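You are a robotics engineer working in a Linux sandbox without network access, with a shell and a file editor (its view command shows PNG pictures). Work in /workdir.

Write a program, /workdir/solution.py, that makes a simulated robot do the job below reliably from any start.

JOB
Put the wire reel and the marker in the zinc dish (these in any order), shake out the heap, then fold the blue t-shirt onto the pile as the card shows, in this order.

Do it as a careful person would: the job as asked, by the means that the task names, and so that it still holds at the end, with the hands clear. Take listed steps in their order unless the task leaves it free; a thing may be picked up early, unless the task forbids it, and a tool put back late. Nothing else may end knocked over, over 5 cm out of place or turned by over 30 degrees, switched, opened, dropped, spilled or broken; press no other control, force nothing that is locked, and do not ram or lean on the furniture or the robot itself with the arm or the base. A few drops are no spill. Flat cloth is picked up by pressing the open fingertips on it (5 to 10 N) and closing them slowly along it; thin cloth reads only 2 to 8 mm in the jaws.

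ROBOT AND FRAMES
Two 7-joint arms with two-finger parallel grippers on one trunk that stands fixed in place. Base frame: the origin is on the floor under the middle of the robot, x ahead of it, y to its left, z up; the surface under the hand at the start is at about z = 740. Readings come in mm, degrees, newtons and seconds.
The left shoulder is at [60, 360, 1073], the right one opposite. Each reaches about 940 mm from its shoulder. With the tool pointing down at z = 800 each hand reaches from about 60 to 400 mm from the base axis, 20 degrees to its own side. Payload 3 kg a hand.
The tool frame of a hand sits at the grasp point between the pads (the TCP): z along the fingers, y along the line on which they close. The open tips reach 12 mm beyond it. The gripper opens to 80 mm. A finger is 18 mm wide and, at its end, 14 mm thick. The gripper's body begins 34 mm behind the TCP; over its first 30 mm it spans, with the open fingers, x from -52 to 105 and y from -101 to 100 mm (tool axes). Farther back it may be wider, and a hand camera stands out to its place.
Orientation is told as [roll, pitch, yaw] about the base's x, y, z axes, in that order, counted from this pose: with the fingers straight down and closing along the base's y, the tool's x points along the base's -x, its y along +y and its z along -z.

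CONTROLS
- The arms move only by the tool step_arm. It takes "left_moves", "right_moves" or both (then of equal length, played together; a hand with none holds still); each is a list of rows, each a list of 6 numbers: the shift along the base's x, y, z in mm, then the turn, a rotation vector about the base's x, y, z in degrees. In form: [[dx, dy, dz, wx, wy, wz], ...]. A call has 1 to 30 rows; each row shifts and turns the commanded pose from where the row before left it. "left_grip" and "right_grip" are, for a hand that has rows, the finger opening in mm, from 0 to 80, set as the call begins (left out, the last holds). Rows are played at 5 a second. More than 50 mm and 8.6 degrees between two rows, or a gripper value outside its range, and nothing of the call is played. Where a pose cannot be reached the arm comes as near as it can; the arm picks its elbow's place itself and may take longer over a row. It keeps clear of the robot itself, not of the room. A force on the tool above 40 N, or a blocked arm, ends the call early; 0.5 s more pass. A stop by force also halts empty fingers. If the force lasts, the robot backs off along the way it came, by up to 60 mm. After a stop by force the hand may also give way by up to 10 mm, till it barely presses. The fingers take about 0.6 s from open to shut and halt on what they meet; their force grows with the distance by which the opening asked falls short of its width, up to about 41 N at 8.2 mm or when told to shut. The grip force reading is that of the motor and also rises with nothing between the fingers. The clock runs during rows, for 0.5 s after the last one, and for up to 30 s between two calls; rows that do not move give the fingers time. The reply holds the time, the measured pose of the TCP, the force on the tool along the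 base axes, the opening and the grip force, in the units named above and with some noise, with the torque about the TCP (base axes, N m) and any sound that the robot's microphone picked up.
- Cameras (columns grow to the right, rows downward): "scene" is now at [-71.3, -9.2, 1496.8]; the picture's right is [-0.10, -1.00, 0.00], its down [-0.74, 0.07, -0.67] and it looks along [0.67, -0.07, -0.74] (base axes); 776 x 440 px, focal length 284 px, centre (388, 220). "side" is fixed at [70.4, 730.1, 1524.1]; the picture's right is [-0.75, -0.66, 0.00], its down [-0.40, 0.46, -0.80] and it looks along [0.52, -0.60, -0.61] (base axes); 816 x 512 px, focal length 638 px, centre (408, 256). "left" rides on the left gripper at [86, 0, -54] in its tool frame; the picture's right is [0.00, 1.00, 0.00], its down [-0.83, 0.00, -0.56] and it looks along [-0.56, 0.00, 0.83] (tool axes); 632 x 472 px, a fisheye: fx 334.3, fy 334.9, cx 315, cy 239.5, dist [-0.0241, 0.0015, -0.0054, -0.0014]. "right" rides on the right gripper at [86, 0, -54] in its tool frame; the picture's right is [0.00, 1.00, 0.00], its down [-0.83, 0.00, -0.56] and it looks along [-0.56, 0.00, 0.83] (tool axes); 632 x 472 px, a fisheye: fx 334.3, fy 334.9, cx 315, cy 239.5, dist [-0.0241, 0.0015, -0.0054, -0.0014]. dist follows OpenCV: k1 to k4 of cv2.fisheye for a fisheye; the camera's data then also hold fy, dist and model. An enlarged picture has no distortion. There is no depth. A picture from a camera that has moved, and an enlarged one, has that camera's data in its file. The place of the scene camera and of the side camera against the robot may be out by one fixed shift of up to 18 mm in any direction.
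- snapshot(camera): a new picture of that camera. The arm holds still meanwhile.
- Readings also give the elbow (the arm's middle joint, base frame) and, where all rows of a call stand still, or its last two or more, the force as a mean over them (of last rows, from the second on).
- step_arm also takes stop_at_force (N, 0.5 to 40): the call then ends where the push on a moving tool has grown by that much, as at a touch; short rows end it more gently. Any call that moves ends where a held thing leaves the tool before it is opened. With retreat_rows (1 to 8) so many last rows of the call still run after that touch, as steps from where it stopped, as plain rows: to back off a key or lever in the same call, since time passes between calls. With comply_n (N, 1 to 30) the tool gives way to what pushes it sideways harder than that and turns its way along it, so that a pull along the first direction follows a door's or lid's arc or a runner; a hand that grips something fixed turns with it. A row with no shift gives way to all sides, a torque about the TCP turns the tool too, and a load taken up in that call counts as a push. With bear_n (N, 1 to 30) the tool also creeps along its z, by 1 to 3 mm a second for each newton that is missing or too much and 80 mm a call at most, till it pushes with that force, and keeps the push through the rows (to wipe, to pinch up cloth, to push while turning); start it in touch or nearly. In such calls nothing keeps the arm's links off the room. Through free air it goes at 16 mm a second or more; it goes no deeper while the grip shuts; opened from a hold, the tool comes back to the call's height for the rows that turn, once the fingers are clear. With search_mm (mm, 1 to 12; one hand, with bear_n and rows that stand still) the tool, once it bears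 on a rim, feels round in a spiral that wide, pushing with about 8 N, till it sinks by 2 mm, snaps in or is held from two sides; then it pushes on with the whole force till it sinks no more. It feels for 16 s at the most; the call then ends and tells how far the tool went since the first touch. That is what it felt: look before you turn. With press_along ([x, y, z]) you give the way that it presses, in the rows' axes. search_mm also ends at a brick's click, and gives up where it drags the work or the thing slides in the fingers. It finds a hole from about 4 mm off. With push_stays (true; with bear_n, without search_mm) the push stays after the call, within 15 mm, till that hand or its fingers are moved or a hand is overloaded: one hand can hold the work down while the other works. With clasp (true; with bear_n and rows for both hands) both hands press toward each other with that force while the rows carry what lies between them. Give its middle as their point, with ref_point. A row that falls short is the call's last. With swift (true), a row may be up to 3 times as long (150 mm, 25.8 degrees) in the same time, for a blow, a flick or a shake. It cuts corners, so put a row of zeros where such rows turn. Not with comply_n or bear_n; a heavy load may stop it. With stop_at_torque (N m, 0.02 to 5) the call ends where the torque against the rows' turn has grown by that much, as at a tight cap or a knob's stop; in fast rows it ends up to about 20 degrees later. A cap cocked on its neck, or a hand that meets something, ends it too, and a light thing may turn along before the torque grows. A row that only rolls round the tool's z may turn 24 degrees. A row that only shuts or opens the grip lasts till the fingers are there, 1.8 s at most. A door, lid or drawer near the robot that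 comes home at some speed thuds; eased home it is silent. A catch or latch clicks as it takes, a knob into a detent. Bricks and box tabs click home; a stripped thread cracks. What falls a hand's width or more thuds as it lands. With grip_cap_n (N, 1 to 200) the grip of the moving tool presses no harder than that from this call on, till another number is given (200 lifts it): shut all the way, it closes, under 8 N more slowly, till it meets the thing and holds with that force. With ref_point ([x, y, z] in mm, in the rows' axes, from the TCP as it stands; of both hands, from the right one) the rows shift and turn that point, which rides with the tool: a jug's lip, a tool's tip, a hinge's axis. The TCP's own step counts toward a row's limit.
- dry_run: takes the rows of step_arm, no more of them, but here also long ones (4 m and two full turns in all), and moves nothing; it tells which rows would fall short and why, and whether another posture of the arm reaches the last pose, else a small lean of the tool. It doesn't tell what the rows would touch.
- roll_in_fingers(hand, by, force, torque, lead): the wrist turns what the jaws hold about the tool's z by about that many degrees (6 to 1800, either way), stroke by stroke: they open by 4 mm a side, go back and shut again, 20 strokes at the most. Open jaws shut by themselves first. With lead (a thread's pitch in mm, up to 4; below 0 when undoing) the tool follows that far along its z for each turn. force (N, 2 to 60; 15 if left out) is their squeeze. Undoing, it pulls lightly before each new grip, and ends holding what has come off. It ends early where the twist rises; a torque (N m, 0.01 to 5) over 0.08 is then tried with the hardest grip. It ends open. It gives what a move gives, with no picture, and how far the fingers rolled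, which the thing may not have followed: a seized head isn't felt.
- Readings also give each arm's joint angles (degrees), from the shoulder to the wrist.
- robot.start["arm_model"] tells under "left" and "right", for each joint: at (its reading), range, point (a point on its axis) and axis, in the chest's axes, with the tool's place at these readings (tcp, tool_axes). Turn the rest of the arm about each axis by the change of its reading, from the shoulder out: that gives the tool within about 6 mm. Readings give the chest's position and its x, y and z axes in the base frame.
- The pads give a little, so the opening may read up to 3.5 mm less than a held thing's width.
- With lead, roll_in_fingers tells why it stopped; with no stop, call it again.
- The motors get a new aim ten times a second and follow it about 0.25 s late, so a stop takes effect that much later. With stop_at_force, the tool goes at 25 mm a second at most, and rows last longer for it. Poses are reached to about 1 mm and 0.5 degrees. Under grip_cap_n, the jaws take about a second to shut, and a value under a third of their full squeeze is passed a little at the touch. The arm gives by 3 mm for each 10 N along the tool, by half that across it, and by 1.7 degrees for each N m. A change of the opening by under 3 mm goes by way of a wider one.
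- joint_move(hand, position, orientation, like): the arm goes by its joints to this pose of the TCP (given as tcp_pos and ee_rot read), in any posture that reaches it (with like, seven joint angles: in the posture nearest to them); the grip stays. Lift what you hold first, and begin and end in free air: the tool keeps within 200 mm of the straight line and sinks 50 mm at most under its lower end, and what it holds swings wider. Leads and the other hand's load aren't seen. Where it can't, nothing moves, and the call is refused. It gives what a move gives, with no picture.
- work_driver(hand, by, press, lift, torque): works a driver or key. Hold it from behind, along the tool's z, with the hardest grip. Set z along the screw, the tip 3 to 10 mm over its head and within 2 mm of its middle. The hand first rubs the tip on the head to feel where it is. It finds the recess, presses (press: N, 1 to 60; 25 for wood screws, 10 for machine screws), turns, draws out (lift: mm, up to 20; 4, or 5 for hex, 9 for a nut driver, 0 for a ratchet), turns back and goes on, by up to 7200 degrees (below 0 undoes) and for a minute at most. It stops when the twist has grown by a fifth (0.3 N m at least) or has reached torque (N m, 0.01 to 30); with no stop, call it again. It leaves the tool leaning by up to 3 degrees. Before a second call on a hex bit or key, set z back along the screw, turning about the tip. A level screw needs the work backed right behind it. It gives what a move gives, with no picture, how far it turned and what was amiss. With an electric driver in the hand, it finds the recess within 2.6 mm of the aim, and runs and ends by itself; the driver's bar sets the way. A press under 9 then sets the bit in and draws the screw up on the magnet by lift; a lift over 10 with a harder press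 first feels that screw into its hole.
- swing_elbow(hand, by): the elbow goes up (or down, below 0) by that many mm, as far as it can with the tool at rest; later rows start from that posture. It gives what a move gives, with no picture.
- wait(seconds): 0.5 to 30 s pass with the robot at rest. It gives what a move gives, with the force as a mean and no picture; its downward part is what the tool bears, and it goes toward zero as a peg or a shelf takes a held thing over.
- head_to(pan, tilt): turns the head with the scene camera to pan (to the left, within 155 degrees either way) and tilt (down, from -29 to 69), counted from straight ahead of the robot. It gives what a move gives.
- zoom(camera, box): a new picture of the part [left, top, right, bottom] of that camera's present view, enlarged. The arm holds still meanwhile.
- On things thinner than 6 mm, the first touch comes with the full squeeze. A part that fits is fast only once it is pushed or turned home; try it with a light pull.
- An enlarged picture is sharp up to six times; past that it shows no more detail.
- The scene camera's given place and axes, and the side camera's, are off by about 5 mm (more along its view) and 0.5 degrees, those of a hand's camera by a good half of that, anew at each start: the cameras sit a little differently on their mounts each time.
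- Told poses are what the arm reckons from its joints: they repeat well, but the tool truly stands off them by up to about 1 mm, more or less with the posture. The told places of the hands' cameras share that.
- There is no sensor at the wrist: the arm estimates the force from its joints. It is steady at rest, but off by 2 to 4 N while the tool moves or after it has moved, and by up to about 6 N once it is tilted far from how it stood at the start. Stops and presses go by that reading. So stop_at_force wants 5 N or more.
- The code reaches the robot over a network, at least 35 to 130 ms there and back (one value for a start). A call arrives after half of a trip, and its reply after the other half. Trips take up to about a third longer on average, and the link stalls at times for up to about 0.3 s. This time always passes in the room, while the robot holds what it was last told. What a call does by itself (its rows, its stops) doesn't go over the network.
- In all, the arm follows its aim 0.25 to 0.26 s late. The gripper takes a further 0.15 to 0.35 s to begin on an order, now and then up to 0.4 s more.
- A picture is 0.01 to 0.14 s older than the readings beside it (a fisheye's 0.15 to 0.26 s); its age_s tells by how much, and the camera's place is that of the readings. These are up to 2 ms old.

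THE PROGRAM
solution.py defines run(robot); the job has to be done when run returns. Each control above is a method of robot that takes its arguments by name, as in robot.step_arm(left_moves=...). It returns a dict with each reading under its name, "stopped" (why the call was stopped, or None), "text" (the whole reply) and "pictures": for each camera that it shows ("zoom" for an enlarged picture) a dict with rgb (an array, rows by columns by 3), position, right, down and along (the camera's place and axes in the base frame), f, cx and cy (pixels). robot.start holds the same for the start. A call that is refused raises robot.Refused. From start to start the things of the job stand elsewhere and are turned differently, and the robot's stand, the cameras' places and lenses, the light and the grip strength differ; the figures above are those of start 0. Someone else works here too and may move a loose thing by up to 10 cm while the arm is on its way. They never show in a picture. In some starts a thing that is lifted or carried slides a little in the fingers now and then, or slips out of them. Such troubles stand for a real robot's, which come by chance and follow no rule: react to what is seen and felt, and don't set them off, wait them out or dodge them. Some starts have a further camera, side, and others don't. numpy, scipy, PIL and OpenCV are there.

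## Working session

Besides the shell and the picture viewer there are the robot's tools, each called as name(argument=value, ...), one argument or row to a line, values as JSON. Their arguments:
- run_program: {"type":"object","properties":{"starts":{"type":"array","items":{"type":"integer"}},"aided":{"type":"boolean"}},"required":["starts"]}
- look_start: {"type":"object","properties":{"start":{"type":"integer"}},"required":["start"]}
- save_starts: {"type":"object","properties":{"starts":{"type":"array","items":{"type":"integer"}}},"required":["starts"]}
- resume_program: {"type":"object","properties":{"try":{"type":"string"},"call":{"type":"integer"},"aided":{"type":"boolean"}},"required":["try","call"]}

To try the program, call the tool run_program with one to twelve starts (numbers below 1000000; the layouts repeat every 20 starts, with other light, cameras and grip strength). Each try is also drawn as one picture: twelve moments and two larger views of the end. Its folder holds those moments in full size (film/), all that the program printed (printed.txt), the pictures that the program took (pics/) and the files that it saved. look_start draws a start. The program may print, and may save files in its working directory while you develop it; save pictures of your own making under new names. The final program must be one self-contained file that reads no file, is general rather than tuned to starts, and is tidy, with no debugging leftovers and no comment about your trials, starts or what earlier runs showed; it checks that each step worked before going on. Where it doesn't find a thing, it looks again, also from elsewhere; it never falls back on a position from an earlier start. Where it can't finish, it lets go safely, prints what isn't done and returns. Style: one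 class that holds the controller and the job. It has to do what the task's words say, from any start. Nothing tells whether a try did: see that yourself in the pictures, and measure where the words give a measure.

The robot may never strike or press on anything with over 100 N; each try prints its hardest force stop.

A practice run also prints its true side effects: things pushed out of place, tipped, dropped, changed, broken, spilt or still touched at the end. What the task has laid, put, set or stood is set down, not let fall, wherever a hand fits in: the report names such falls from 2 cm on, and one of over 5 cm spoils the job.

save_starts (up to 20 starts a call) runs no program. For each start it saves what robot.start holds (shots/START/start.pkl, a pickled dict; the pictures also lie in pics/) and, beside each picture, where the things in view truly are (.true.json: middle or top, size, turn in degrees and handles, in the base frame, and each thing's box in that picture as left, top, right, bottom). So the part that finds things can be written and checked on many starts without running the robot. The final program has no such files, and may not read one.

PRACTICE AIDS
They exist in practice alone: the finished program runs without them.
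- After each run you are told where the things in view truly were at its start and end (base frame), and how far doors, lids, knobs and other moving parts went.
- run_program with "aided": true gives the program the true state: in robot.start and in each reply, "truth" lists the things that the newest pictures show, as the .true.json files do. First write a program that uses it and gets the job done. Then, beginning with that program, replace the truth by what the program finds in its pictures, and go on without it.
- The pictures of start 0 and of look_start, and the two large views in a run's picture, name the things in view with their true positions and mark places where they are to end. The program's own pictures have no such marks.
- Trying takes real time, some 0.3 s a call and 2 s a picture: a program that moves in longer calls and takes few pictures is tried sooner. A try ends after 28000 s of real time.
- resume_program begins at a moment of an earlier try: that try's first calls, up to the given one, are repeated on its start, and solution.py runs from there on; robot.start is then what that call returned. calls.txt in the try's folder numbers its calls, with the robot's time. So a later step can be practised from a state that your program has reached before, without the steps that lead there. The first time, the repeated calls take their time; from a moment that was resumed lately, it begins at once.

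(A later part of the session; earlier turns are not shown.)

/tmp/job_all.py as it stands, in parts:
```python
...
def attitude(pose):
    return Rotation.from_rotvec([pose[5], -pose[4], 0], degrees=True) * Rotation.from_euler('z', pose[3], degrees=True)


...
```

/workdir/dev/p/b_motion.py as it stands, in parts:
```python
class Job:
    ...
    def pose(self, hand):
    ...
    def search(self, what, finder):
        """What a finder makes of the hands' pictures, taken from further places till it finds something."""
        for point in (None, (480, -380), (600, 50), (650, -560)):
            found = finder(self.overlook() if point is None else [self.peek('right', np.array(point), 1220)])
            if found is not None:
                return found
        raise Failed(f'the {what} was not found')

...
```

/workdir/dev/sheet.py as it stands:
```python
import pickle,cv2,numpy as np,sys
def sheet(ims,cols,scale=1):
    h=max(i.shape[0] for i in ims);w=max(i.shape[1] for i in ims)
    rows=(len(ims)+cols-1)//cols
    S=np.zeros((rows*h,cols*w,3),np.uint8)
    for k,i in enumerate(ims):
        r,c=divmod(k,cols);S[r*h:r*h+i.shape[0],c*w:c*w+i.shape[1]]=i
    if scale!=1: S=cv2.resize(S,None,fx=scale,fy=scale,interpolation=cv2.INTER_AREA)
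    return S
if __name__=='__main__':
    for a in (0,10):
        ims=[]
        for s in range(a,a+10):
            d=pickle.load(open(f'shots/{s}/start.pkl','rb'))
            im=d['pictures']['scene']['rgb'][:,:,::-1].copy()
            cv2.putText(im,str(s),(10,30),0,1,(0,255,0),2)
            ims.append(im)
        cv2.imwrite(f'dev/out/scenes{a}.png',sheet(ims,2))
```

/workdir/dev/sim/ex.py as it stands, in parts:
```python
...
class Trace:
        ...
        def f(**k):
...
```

run_program(
  starts=[1,5,7,8,9,10,11,4],
  aided=true,
)

```text
start 1: the program ran to its end; ended at 96 s after 74 calls; force stops 1, the hardest at 40 N; side effects: shirt pile was pushed out of place; picture: runs/016_start1/film.png
truly, at the start (base frame, mm): wire reel middle [412.0, 139.0, 754.0], turned 101.0 degrees; odds dish top [763.0, -525.0, 744.0], turned -90.0 degrees; marker middle [460.0, -288.0, 749.0], turned 57.0 degrees; blue t-shirt middle [496.0, -53.0, 784.0], its own corners (two of the hem, then the upper outer ends) [[503.0, -147.0, 743.0], [477.0, -43.0, 742.0], [621.0, -134.0, 752.0], [436.0, -122.0, 741.0]], the middle of its top edge [527.0, 56.0, 744.0], 12% lying open; red towel middle [677.0, 470.0, 760.0], its own corners [[639.0, 465.0, 741.0], [599.0, 400.0, 762.0], [626.0, 426.0, 772.0], [707.0, 592.0, 741.0]], 25% lying open
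truly, at the end (base frame, mm): wire reel middle [763.0, -539.0, 758.0], turned 98.0 degrees; odds dish top [757.0, -524.0, 744.0], turned -90.0 degrees; marker middle [715.0, -539.0, 753.0], turned -91.0 degrees; blue t-shirt middle [496.0, -53.0, 784.0], its own corners (two of the hem, then the upper outer ends) [[503.0, -147.0, 743.0], [477.0, -43.0, 742.0], [621.0, -134.0, 752.0], [436.0, -122.0, 741.0]], the middle of its top edge [527.0, 56.0, 744.0], 12% lying open; folded blue t-shirt middle [455.0, -607.0, 769.0], turned -89.0 degrees

start 5: the program ran to its end; ended at 92 s after 65 calls; force stops 4, the hardest at 44 N; side effects: none; picture: runs/016_start5/film.png
truly, at the start (base frame, mm): wire reel middle [431.0, 153.0, 754.0], turned 69.0 degrees; odds dish top [763.0, -525.0, 744.0], turned -90.0 degrees; marker middle [397.0, -280.0, 749.0], turned 59.0 degrees; blue t-shirt middle [541.0, -36.0, 784.0], its own corners (two of the hem, then the upper outer ends) [[533.0, 57.0, 743.0], [559.0, -47.0, 742.0], [415.0, 44.0, 752.0], [600.0, 32.0, 741.0]], the middle of its top edge [509.0, -146.0, 744.0], 12% lying open; red towel middle [677.0, 470.0, 760.0], its own corners [[638.0, 465.0, 741.0], [599.0, 400.0, 762.0], [626.0, 427.0, 772.0], [707.0, 593.0, 741.0]], 25% lying open
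truly, at the end (base frame, mm): wire reel middle [776.0, -533.0, 758.0], turned 70.0 degrees; odds dish top [763.0, -525.0, 744.0], turned -90.0 degrees; marker middle [775.0, -482.0, 779.0], turned -91.0 degrees; blue t-shirt middle [541.0, -36.0, 784.0], its own corners (two of the hem, then the upper outer ends) [[533.0, 57.0, 743.0], [559.0, -47.0, 742.0], [415.0, 44.0, 752.0], [600.0, 32.0, 741.0]], the middle of its top edge [509.0, -146.0, 744.0], 12% lying open; folded blue t-shirt middle [463.0, -607.0, 769.0], turned -89.0 degrees

start 7: the program ran to its end; ended at 72 s after 54 calls; force stops 3, the hardest at 40 N; side effects: shirt pile was pushed out of place; picture: runs/016_start7/film.png
truly, at the start (base frame, mm): wire reel middle [416.0, 174.0, 754.0], turned 64.0 degrees; odds dish top [763.0, -525.0, 744.0], turned -90.0 degrees; marker middle [474.0, -283.0, 749.0], turned 51.0 degrees; blue t-shirt middle [496.0, -53.0, 784.0], its own corners (two of the hem, then the upper outer ends) [[503.0, -147.0, 743.0], [477.0, -43.0, 742.0], [621.0, -134.0, 752.0], [436.0, -122.0, 741.0]], the middle of its top edge [527.0, 56.0, 744.0], 12% lying open; red towel middle [677.0, 470.0, 760.0], its own corners [[639.0, 465.0, 741.0], [599.0, 400.0, 762.0], [626.0, 426.0, 772.0], [707.0, 592.0, 741.0]], 25% lying open; bent rod middle [625.0, 632.0, 762.0], turned -88.0 degrees
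truly, at the end (base frame, mm): wire reel middle [788.0, -543.0, 758.0], turned 59.0 degrees; odds dish top [759.0, -525.0, 744.0], turned -90.0 degrees; marker middle [733.0, -546.0, 753.0], turned -90.0 degrees; blue t-shirt middle [496.0, -53.0, 784.0], its own corners (two of the hem, then the upper outer ends) [[503.0, -147.0, 743.0], [477.0, -43.0, 742.0], [621.0, -134.0, 752.0], [436.0, -122.0, 741.0]], the middle of its top edge [527.0, 56.0, 744.0], 12% lying open; folded blue t-shirt middle [463.0, -605.0, 769.0], turned -89.0 degrees

start 8: the program ran to its end; ended at 85 s after 67 calls; force stops 1, the hardest at 49 N; side effects: none; picture: runs/016_start8/film.png
truly, at the start (base frame, mm): wire reel middle [414.0, 55.0, 754.0], turned 66.0 degrees; odds dish top [763.0, -625.0, 744.0], turned -90.0 degrees; marker middle [478.0, -376.0, 749.0], turned 88.0 degrees; blue t-shirt middle [496.0, -153.0, 784.0], its own corners (two of the hem, then the upper outer ends) [[503.0, -247.0, 743.0], [477.0, -143.0, 742.0], [621.0, -234.0, 752.0], [436.0, -222.0, 741.0]], the middle of its top edge [527.0, -44.0, 744.0], 12% lying open; red towel middle [677.0, 370.0, 760.0], its own corners [[639.0, 365.0, 741.0], [599.0, 300.0, 762.0], [626.0, 326.0, 772.0], [707.0, 492.0, 741.0]], 25% lying open
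truly, at the end (base frame, mm): wire reel middle [786.0, -639.0, 758.0], turned 62.0 degrees; odds dish top [763.0, -625.0, 744.0], turned -90.0 degrees; marker middle [790.0, -626.0, 781.0], turned -90.0 degrees; blue t-shirt middle [496.0, -153.0, 784.0], its own corners (two of the hem, then the upper outer ends) [[503.0, -247.0, 743.0], [477.0, -143.0, 742.0], [621.0, -234.0, 752.0], [436.0, -222.0, 741.0]], the middle of its top edge [527.0, -44.0, 744.0], 12% lying open; folded blue t-shirt middle [477.0, -708.0, 769.0], turned -90.0 degrees

start 9: the program ran to its end; ended at 98 s after 69 calls; force stops 2, the hardest at 40 N; side effects: none; picture: runs/016_start9/film.png
truly, at the start (base frame, mm): wire reel middle [401.0, 88.0, 754.0], turned 102.0 degrees; odds dish top [763.0, -625.0, 744.0], turned -90.0 degrees; marker middle [470.0, -398.0, 749.0], turned 102.0 degrees; blue t-shirt middle [496.0, -153.0, 784.0], its own corners (two of the hem, then the upper outer ends) [[503.0, -247.0, 743.0], [477.0, -143.0, 742.0], [621.0, -233.0, 752.0], [436.0, -222.0, 741.0]], the middle of its top edge [527.0, -44.0, 744.0], 12% lying open; red towel middle [677.0, 370.0, 760.0], its own corners [[638.0, 365.0, 741.0], [599.0, 300.0, 762.0], [626.0, 327.0, 772.0], [707.0, 493.0, 741.0]], 25% lying open
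truly, at the end (base frame, mm): wire reel middle [785.0, -629.0, 758.0], turned 97.0 degrees; odds dish top [763.0, -625.0, 744.0], turned -90.0 degrees; marker middle [779.0, -584.0, 779.0], turned 88.0 degrees; blue t-shirt middle [496.0, -153.0, 784.0], its own corners (two of the hem, then the upper outer ends) [[503.0, -247.0, 743.0], [477.0, -143.0, 742.0], [621.0, -233.0, 752.0], [436.0, -222.0, 741.0]], the middle of its top edge [527.0, -44.0, 744.0], 12% lying open; folded blue t-shirt middle [465.0, -706.0, 769.0], turned -89.0 degrees

start 10: the program ran to its end; ended at 131 s after 93 calls; force stops 3, the hardest at 40 N; side effects: none; picture: runs/016_start10/film.png
truly, at the start (base frame, mm): wire reel middle [439.0, 192.0, 754.0], turned 117.0 degrees; odds dish top [763.0, -525.0, 744.0], turned -90.0 degrees; marker middle [451.0, -275.0, 749.0], turned 87.0 degrees; blue t-shirt middle [541.0, -36.0, 784.0], its own corners (two of the hem, then the upper outer ends) [[533.0, 57.0, 743.0], [559.0, -47.0, 742.0], [415.0, 44.0, 752.0], [600.0, 32.0, 741.0]], the middle of its top edge [509.0, -146.0, 744.0], 12% lying open; red towel middle [677.0, 470.0, 760.0], its own corners [[638.0, 465.0, 741.0], [599.0, 400.0, 762.0], [626.0, 427.0, 772.0], [707.0, 593.0, 741.0]], 25% lying open
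truly, at the end (base frame, mm): wire reel middle [788.0, -540.0, 758.0], turned 113.0 degrees; odds dish top [763.0, -525.0, 744.0], turned -90.0 degrees; marker middle [774.0, -474.0, 778.0], turned 81.0 degrees; blue t-shirt middle [541.0, -36.0, 784.0], its own corners (two of the hem, then the upper outer ends) [[533.0, 57.0, 743.0], [559.0, -47.0, 742.0], [415.0, 44.0, 752.0], [600.0, 32.0, 741.0]], the middle of its top edge [509.0, -146.0, 744.0], 12% lying open; folded blue t-shirt middle [478.0, -599.0, 769.0], turned -88.0 degrees

start 11: the program ran to its end; ended at 76 s after 54 calls; force stops 2, the hardest at 49 N; side effects: none; picture: runs/016_start11/film.png
truly, at the start (base frame, mm): wire reel middle [433.0, 191.0, 754.0], turned 51.0 degrees; odds dish top [763.0, -525.0, 744.0], turned -90.0 degrees; marker middle [488.0, -290.0, 749.0], turned 52.0 degrees; blue t-shirt middle [496.0, -53.0, 784.0], its own corners (two of the hem, then the upper outer ends) [[503.0, -147.0, 743.0], [477.0, -43.0, 742.0], [621.0, -133.0, 752.0], [436.0, -122.0, 741.0]], the middle of its top edge [527.0, 56.0, 744.0], 12% lying open; red towel middle [677.0, 470.0, 760.0], its own corners [[638.0, 465.0, 741.0], [599.0, 400.0, 762.0], [626.0, 427.0, 772.0], [707.0, 593.0, 741.0]], 25% lying open
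truly, at the end (base frame, mm): wire reel middle [794.0, -528.0, 758.0], turned 51.0 degrees; odds dish top [763.0, -525.0, 744.0], turned -90.0 degrees; marker middle [732.0, -532.0, 753.0], turned -90.0 degrees; blue t-shirt middle [496.0, -53.0, 784.0], its own corners (two of the hem, then the upper outer ends) [[503.0, -147.0, 743.0], [477.0, -43.0, 742.0], [621.0, -133.0, 752.0], [436.0, -122.0, 741.0]], the middle of its top edge [527.0, 56.0, 744.0], 12% lying open; folded blue t-shirt middle [474.0, -608.0, 769.0], turned -90.0 degrees

start 4: the program ran to its end; ended at 81 s after 55 calls; force stops 1, the hardest at 46 N; side effects: none; picture: runs/016_start4/film.png
truly, at the start (base frame, mm): wire reel middle [457.0, -33.0, 754.0], turned 98.0 degrees; odds dish top [763.0, -725.0, 744.0], turned -90.0 degrees; marker middle [430.0, -502.0, 749.0], turned 76.0 degrees; blue t-shirt middle [496.0, -253.0, 784.0], its own corners (two of the hem, then the upper outer ends) [[503.0, -347.0, 743.0], [477.0, -243.0, 742.0], [621.0, -334.0, 752.0], [436.0, -322.0, 741.0]], the middle of its top edge [527.0, -144.0, 744.0], 12% lying open; red towel middle [677.0, 270.0, 760.0], its own corners [[639.0, 265.0, 741.0], [599.0, 200.0, 762.0], [626.0, 226.0, 772.0], [707.0, 392.0, 741.0]], 25% lying open; bent rod middle [625.0, 432.0, 762.0], turned -88.0 degrees; clamp strap middle [503.0, 439.0, 756.0], turned 2.0 degrees; bent rod middle [625.0, 514.0, 762.0], turned -92.0 degrees; wing nut middle [426.0, 439.0, 759.0], turned -50.0 degrees
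truly, at the end (base frame, mm): wire reel middle [785.0, -739.0, 758.0], turned 87.0 degrees; odds dish top [763.0, -725.0, 744.0], turned -90.0 degrees; marker middle [731.0, -745.0, 753.0], turned -91.0 degrees; blue t-shirt middle [496.0, -253.0, 784.0], its own corners (two of the hem, then the upper outer ends) [[503.0, -347.0, 743.0], [477.0, -243.0, 742.0], [621.0, -334.0, 752.0], [436.0, -322.0, 741.0]], the middle of its top edge [527.0, -144.0, 744.0], 12% lying open; folded blue t-shirt middle [456.0, -806.0, 769.0], turned -89.0 degrees
```

```bash
cd /workdir; cat > /tmp/pl.py <<'E'
import re,sys
for s in sys.argv[2:]:
    L=open(f'/workdir/runs/{sys.argv[1]}_start{s}/log.txt').read().split('\n');k=[i for i,l in enumerate(L) if l.startswith('VAR')]
    print('==',s,[l.strip()[2:50] for l in L[:k[0] if k else None] if 'left the tool' in l or '40 N' in l or 'FAILED' in l]);o=''
    for l in L[k[0]:] if k else []:
        m=re.search(r'  r:(\S+) F(\S+) .*q\[(\S+)\]',l)
        if l.startswith('VAR'): o+='\n'+l
        elif 'pile ' in l and not l.startswith('#'): o+=' PILE'+re.sub(r'.*\[\(','',l)[:30]
        elif m and int(m[1].split(',')[2])<800: o+=f" {m[1][4:]}|F{m[2]}|{m[3].split(',')[5]}"
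        elif '40 N' in l: o+=' !40'
    print(o[1:])
E
python3 /tmp/pl.py 016 1 5 7 8 9 10 11 4
```

```text
== 1 []
VAR 0 (12, 0) 2 6 PILE[451.0, -552.0, 769.0], -89.0) -556,792|F0,1,0|16 -556,792|F0,1,3|16 -532,791|F0,0,2|16 -508,791|F-2,0,2|15 -490,791|F1,1,1|15 !40 -466,792|F0,-2,1|16 PILE[453.0, -539.0, 769.0], -90.0)
VAR 35 757 4 0 -372,787|F-2,-1,0|24 -371,756|F0,-2,0|19 -395,757|F-1,2,0|17 -419,757|F1,2,0|14 -443,757|F0,0,0|12 -455,758|F1,23,0|9 PILE[455.0, -607.0, 769.0], -89.0)
== 5 []
VAR 0 (12, 0) 4 6 PILE[463.0, -571.0, 769.0], -88.0) -571,791|F-4,-1,2|7 -571,790|F-5,2,9|8 -553,790|F-2,-1,6|9 !40 -530,790|F-1,-2,2|10 -516,790|F-2,0,3|10 !40 -514,791|F-1,0,5|10 !40 PILE[464.0, -552.0, 769.0], -90.0)
VAR 30 756 4 0 -383,786|F-2,0,-1|20 -383,756|F-2,0,0|16 -407,756|F-2,3,0|13 -431,756|F-2,2,0|11 -452,756|F-2,8,2|8 -454,757|F-1,4,0|8 PILE[463.0, -607.0, 769.0], -89.0)
== 7 []
VAR 0 (12, 0) 3 12 PILE[456.0, -559.0, 769.0], -91.0) -565,792|F1,0,1|4 -566,790|F-2,0,4|4 -552,791|F-6,0,11|5 !40 -545,791|F1,1,2|4 !40 -534,792|F0,-1,0|4 !40 -510,792|F-2,0,2|4 PILE[457.0, -555.0, 769.0], -91.0)
VAR 30 756 10 12 -391,786|F1,-2,0|15 -390,755|F1,-3,0|9 -410,756|F2,-1,-1|6 -430,756|F0,0,-2|4 -448,756|F-3,7,-1|1 -467,756|F1,4,-1|-1 PILE[463.0, -605.0, 769.0], -89.0)
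== 8 []
VAR 90 (0, -15) 2 6 PILE[472.0, -676.0, 769.0], -89.0) -681,793|F2,-1,2|58 -680,792|F0,0,4|58 -657,792|F1,-3,4|59 -633,792|F2,-1,1|59 -609,792|F1,2,3|60 -586,792|F0,-1,4|60 PILE[472.0, -661.0, 769.0], -91.0)
VAR 35 760 6 12 -496,791|F1,-2,0|66 -496,759|F2,-2,2|67 -519,761|F1,3,4|65 -543,761|F2,4,6|63 -557,762|F-4,21,8|61 -554,763|F6,5,4|61 PILE[477.0, -708.0, 769.0], -90.0)
== 9 []
VAR 90 (0, -15) 4 6 PILE[459.0, -671.0, 769.0], -89.0) -675,793|F2,1,-1|10 -675,791|F0,2,7|10 -652,790|F-4,-3,10|10 -628,790|F1,-3,9|9 -612,791|F0,-2,0|9 !40 -589,792|F-3,-3,8|10 PILE[462.0, -636.0, 769.0], -90.0)
VAR 25 755 6 0 -470,786|F1,0,1|24 -470,755|F-3,0,2|21 -494,755|F1,3,3|20 -518,755|F0,2,4|19 -531,755|F-1,0,0|18 !40 -553,755|F2,6,0|17 PILE[465.0, -706.0, 769.0], -89.0)
== 10 []
VAR 0 (0, 0) 2 6 PILE[472.0, -576.0, 769.0], -89.0) -580,790|F-1,-1,3|20 -580,789|F-1,0,6|19 -557,789|F-12,-1,33|18 -546,789|F-1,-2,4|18 !40 -540,790|F0,1,2|18 !40 -516,791|F0,-1,2|17 PILE[473.0, -574.0, 769.0], -89.0)
VAR 25 755 6 12 -407,785|F1,0,0|16 -407,755|F1,0,1|11 -431,755|F1,2,1|8 -451,755|F-5,12,0|6 -478,755|F0,6,2|4 -495,755|F-1,1,1|3 !40 PILE[478.0, -599.0, 769.0], -88.0)
== 11 []
VAR -90 (0, -15) 3 12 PILE[471.0, -576.0, 769.0], -89.0) -577,793|F-1,0,1|9 -577,791|F0,-2,4|9 -562,792|F0,-1,1|9 !40 -538,792|F0,-4,2|10 -514,792|F-1,-2,3|10 -491,792|F-1,-1,1|11 PILE[471.0, -567.0, 769.0], -89.0)
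VAR 30 756 6 0 -397,786|F-2,-4,1|21 -398,755|F0,-2,-1|15 -422,756|F-2,0,-1|13 -446,755|F-1,1,1|11 -454,758|F-3,39,0|9 -454,758|F-1,4,2|10 PILE[474.0, -608.0, 769.0], -90.0)
== 4 []
VAR 0 (12, 0) 2 12 PILE[459.0, -774.0, 769.0], -87.0) -776,793|F-1,-1,0|29 -777,792|F-1,1,4|29 -752,792|F-2,0,5|27 -729,792|F-1,0,5|24 -704,792|F-3,-1,4|22 -680,792|F-3,0,5|20 PILE[458.0, -760.0, 769.0], -88.0)
VAR 30 756 6 0 -592,786|F-1,-1,-1|12 -592,756|F-1,-1,0|8 -616,756|F0,0,0|7 -640,756|F1,0,1|5 -654,757|F-4,21,1|4 -658,757|F0,-1,-1|4 PILE[456.0, -806.0, 769.0], -89.0)
```

```bash
cd /workdir/dev; for s in 8 10; do echo == $s; grep -v 'snapshot\|shirt\|rest<\|let_go\|peek' ../runs/016_start$s/log.txt | sed 's/ q\[[^]]*\]//g; s/ F[-0-9,]*//g; s/ l:[^r]*r:/ r:/' | cut -c1-100 | sed '/VAR/,$d' | tail -n +9 | head -32; done; grep -A12 VAR ../runs/016_start8/log.txt | grep ' r:' | cut -c1-150 | head -5
```

```text
== 8
     ! stopped in row 8 (right hand): the force on the tool changed by as much as was asked; the com
   thing wire reel [788, -645, 754] -33.35 [755, -628] 90
   thing marker [475, -379, 749] 89.23 [755, -628] 90
#19 t25.1|41 pick<clear_table 5  r:475,-378,999 w79.7 r[0,0,90]
#22 t27.3|46 pick<clear_table 3  r:480,-375,788 w79.7 r[0,0,87]
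#23 t29.2|48 pick<clear_table 5  r:480,-376,754 w79.7 r[0,0,87]
#24 t30.7|49 pick<clear_table 1  r:480,-376,754 w17.5 r[0,0,87]
#25 t32.9|53 carried<put_in_dish 8  r:730,-477,900 w17.5 r[0,0,0]
#27 t35.8|60 carried<put_in_dish 9  r:788,-625,798 w17.5 r[7,-3,-90]
#28 t37.1|62 carried<put_in_dish 8  r:788,-625,788 w17.5 r[7,-3,-90]
     ! stopped in row 4 (right hand): the force on the tool changed by as much as was asked; the com
   thing wire reel [790, -648, 754] -68.86 [760, -630] 90
   thing marker [821, -646, 749] 89.11 [760, -630] 90
#34 t45.4|73 pick<clear_table 6  r:821,-646,999 w79.9 r[13,-5,-91]
#37 t47.3|77 pick<clear_table 1  r:784,-640,996 w79.9 r[8,-2,-92]
#40 t50.8|81 pick<clear_table 3  r:786,-636,797 w36.1 r[7,-3,-90]
#41 t52.1|83 pick<clear_table 5  r:786,-636,788 w36.3 r[8,-3,-90]
     ! stopped in row 3 (right hand): the force on the tool changed by as much as was asked; the com
   thing wire reel [788, -646, 754] -46.99 [755, -628] 90
   thing marker [817, -646, 749] -89.42 [755, -628] 90
== 10
     ! stopped in row 8 (right hand): the force on the tool changed by as much as was asked; the com
   thing wire reel [790, -551, 754] -33.95 [755, -532] 90
   thing marker [448, -281, 749] 86.98 [755, -532] 90
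#19 t26.9|45 pick<clear_table 4  r:448,-281,1000 w79.5 r[0,0,87]
#22 t29.4|49 pick<clear_table 3  r:451,-276,787 w79.5 r[0,0,86]
#23 t31.4|50 pick<clear_table 5  r:450,-276,755 w79.5 r[0,0,87]
#24 t33.2|52 pick<clear_table 1  r:450,-276,754 w17.4 r[0,0,87]
#25 t35.6|56 carried<put_in_dish 9  r:730,-382,901 w17.4 r[0,0,0]
#27 t38.4|63 carried<put_in_dish 8  r:775,-483,799 w17.4 r[8,-1,-90]
#28 t39.9|66 carried<put_in_dish 8  r:776,-483,786 w17.4 r[8,-2,-90]
     ! stopped in row 4 (right hand): the force on the tool changed by as much as was asked; the com
   thing wire reel [790, -554, 754] -18.86 [752, -535] 85
   thing marker [796, -503, 749] -86.29 [752, -535] 85
#34 t49.0|79 pick<clear_table 5  r:795,-502,1001 w79.9 r[2,-1,-86]
#37 t52.7|84 pick<clear_table 8  r:772,-490,999 w79.9 r[0,0,89]
#40 t55.0|88 pick<clear_table 1  r:778,-438,997 w79.9 r[0,0,91]
#43 t57.2|92 pick<clear_table 1  r:776,-473,998 w79.9 r[0,0,89]
#46 t61.4|97 pick<clear_table 10  r:778,-476,790 w35.9 r[0,0,-90]
#47 t63.5|100 pick<clear_table 4  r:778,-477,764 w35.9 r[0,0,-90]
     ! stopped in row 4 (right hand): the force on the tool changed by as much as was asked; the com
#48 t64.7|101 pick<clear_table 1  r:777,-477,764 w17.0 r[0,0,-90]
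#49 t67.3|104 carried<put_in_dish 9  r:728,-385,900 w17.0 r[0,0,0]
#51 t69.9|109 carried<put_in_dish 7  r:775,-483,808 w17.0 r[-8,1,85]
#52 t72.5|112 carried<put_in_dish 8  r:775,-484,768 w0.0 r[-8,1,85]
     ! stopped in row 8 (right hand): the force on the tool changed by as much as was asked; the com
   thing wire reel [788, -554, 754] -15.7 [752, -540] 90
   thing marker [792, -494, 749] -89.33 [752, -540] 90
#58 t81.1|124 pick<clear_table 5  r:792,-493,1002 w79.9 r[2,0,-90]
#61 t85.3|129 pick<clear_table 8  r:770,-480,1001 w79.9 r[0,0,85]
#64 t89.1|135 pick<clear_table 3  r:775,-466,791 w35.5 r[0,0,85]
#65 t91.0|136 pick<clear_table 4  r:774,-465,760 w35.5 r[0,0,85]
#66 t92.4|138 pick<clear_table 1  r:774,-465,759 w0.0 r[0,0,85]
#47 t58.9|93 peek<pile 5  r:397,-668,1200 F1,0,2 w79.9 r[0,0,0] q[35,-43,-56,117,-34,91,-13]
#49 t61.2|98  7  r:477,-681,802 F2,-1,0 w79.9 r[0,15,90] q[75,-58,-112,129,-92,58,-67]
#50 t63.0|100  10  r:477,-681,793 F2,-1,2 w79.9 r[0,15,90] q[76,-58,-113,129,-93,58,-67]
#51 t64.2|103  3  r:477,-680,792 F0,0,4 w79.9 r[0,15,90] q[76,-58,-113,129,-93,58,-67]
#52 t65.5|106  4  r:477,-657,792 F1,-3,4 w79.9 r[0,15,90] q[76,-58,-113,131,-93,59,-64]
```

```bash
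cd /workdir/dev/sim; cat > k1.py <<'E'
from ex import *
A=Arm('right');print(np.degrees(A.lim).round().tolist())
print('start8 elbow',A.fk(np.radians([76,-58,-113,129,-93,58,-67]))[2][3].round())
for tag,pose in(('press',[470,-570,792,0,8,0]),('press far',[470,-770,792,0,8,0]),('press in',[470,-360,792,0,8,0]),('push',[470,-220,756,90,0,-30]),('push end',[470,-620,756,90,0,-30])):
    R=attitude(np.array(pose,float)).as_matrix()@R0;print(tag)
    for like in([-45,45,45,140,70,45,-70],[35,45,-55,140,-70,45,70],[-60,-40,120,130,90,55,60],[76,-58,-113,129,-93,58,-67]):
        q=A.ik(np.radians(like),np.array(pose[:3],float),R,100,0);f=A.fk(q);print('  ',np.degrees(q).round().astype(int).tolist(),f[2][3].round(),np.linalg.norm(f[0]-pose[:3]).round())
E
python3 k1.py
```

```text
[[-164.0, 164.0], [-99.0, 99.0], [-164.0, 164.0], [6.0, 174.0], [-164.0, 164.0], [-33.0, 179.0], [-209.0, 119.0]]
start8 elbow [  65. -655. 1213.]
press
   [-29, 20, 4, 147, 19, 6, -44] [ 223. -444. 1343.] 0.0
   [-70, 25, 32, 144, -47, 11, 5] [ 171. -531. 1329.] 0.0
   [-137, -43, 119, 140, 83, 38, -85] [ 290. -246. 1275.] 0.0
   [71, -60, -111, 140, -89, 47, 26] [  40. -659. 1203.] 0.0
press far
   [-49, 31, 4, 123, 11, 20, -56] [ 217. -533. 1301.] 0.0
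   [-47, 46, -3, 93, -164, -30, 119] [ 252. -570. 1233.] 21.0
   [-160, -70, 110, 117, 89, 64, -95] [ 375. -329. 1154.] 0.0
   [69, -66, -114, 117, -77, 51, -3] [  21. -670. 1169.] 0.0
press in
   [17, 17, -8, 154, 42, 2, -32] [ 225. -321. 1352.] 0.0
   [-15, 16, 7, 155, -38, 1, 29] [ 225. -394. 1353.] 0.0
   [-102, -41, 117, 148, 88, 33, -60] [ 180. -143. 1285.] 0.0
   [91, -60, -109, 149, -97, 51, 59] [ 145. -645. 1208.] 0.0
push
   [24, 27, 1, 135, -45, 41, -25] [ 258. -270. 1317.] 0.0
   [40, 28, -14, 136, -36, 36, -31] [ 240. -236. 1316.] 0.0
   [-90, -51, 126, 137, 30, 35, -77] [ 124.  -84. 1235.] 0.0
   [138, -64, -113, 131, -87, 86, -7] [ 332. -503. 1182.] 0.0
push end
   [-12, 30, -20, 134, -82, 17, -39] [ 275. -433. 1308.] 0.0
   [31, 68, -66, 119, -109, -30, 15] [ 361. -269. 1161.] 0.0
   [-154, -45, 137, 143, 14, -3, -111] [ 324. -294. 1254.] 0.0
   [87, -55, -119, 136, -109, 65, -44] [ 119. -645. 1222.] 0.0
```

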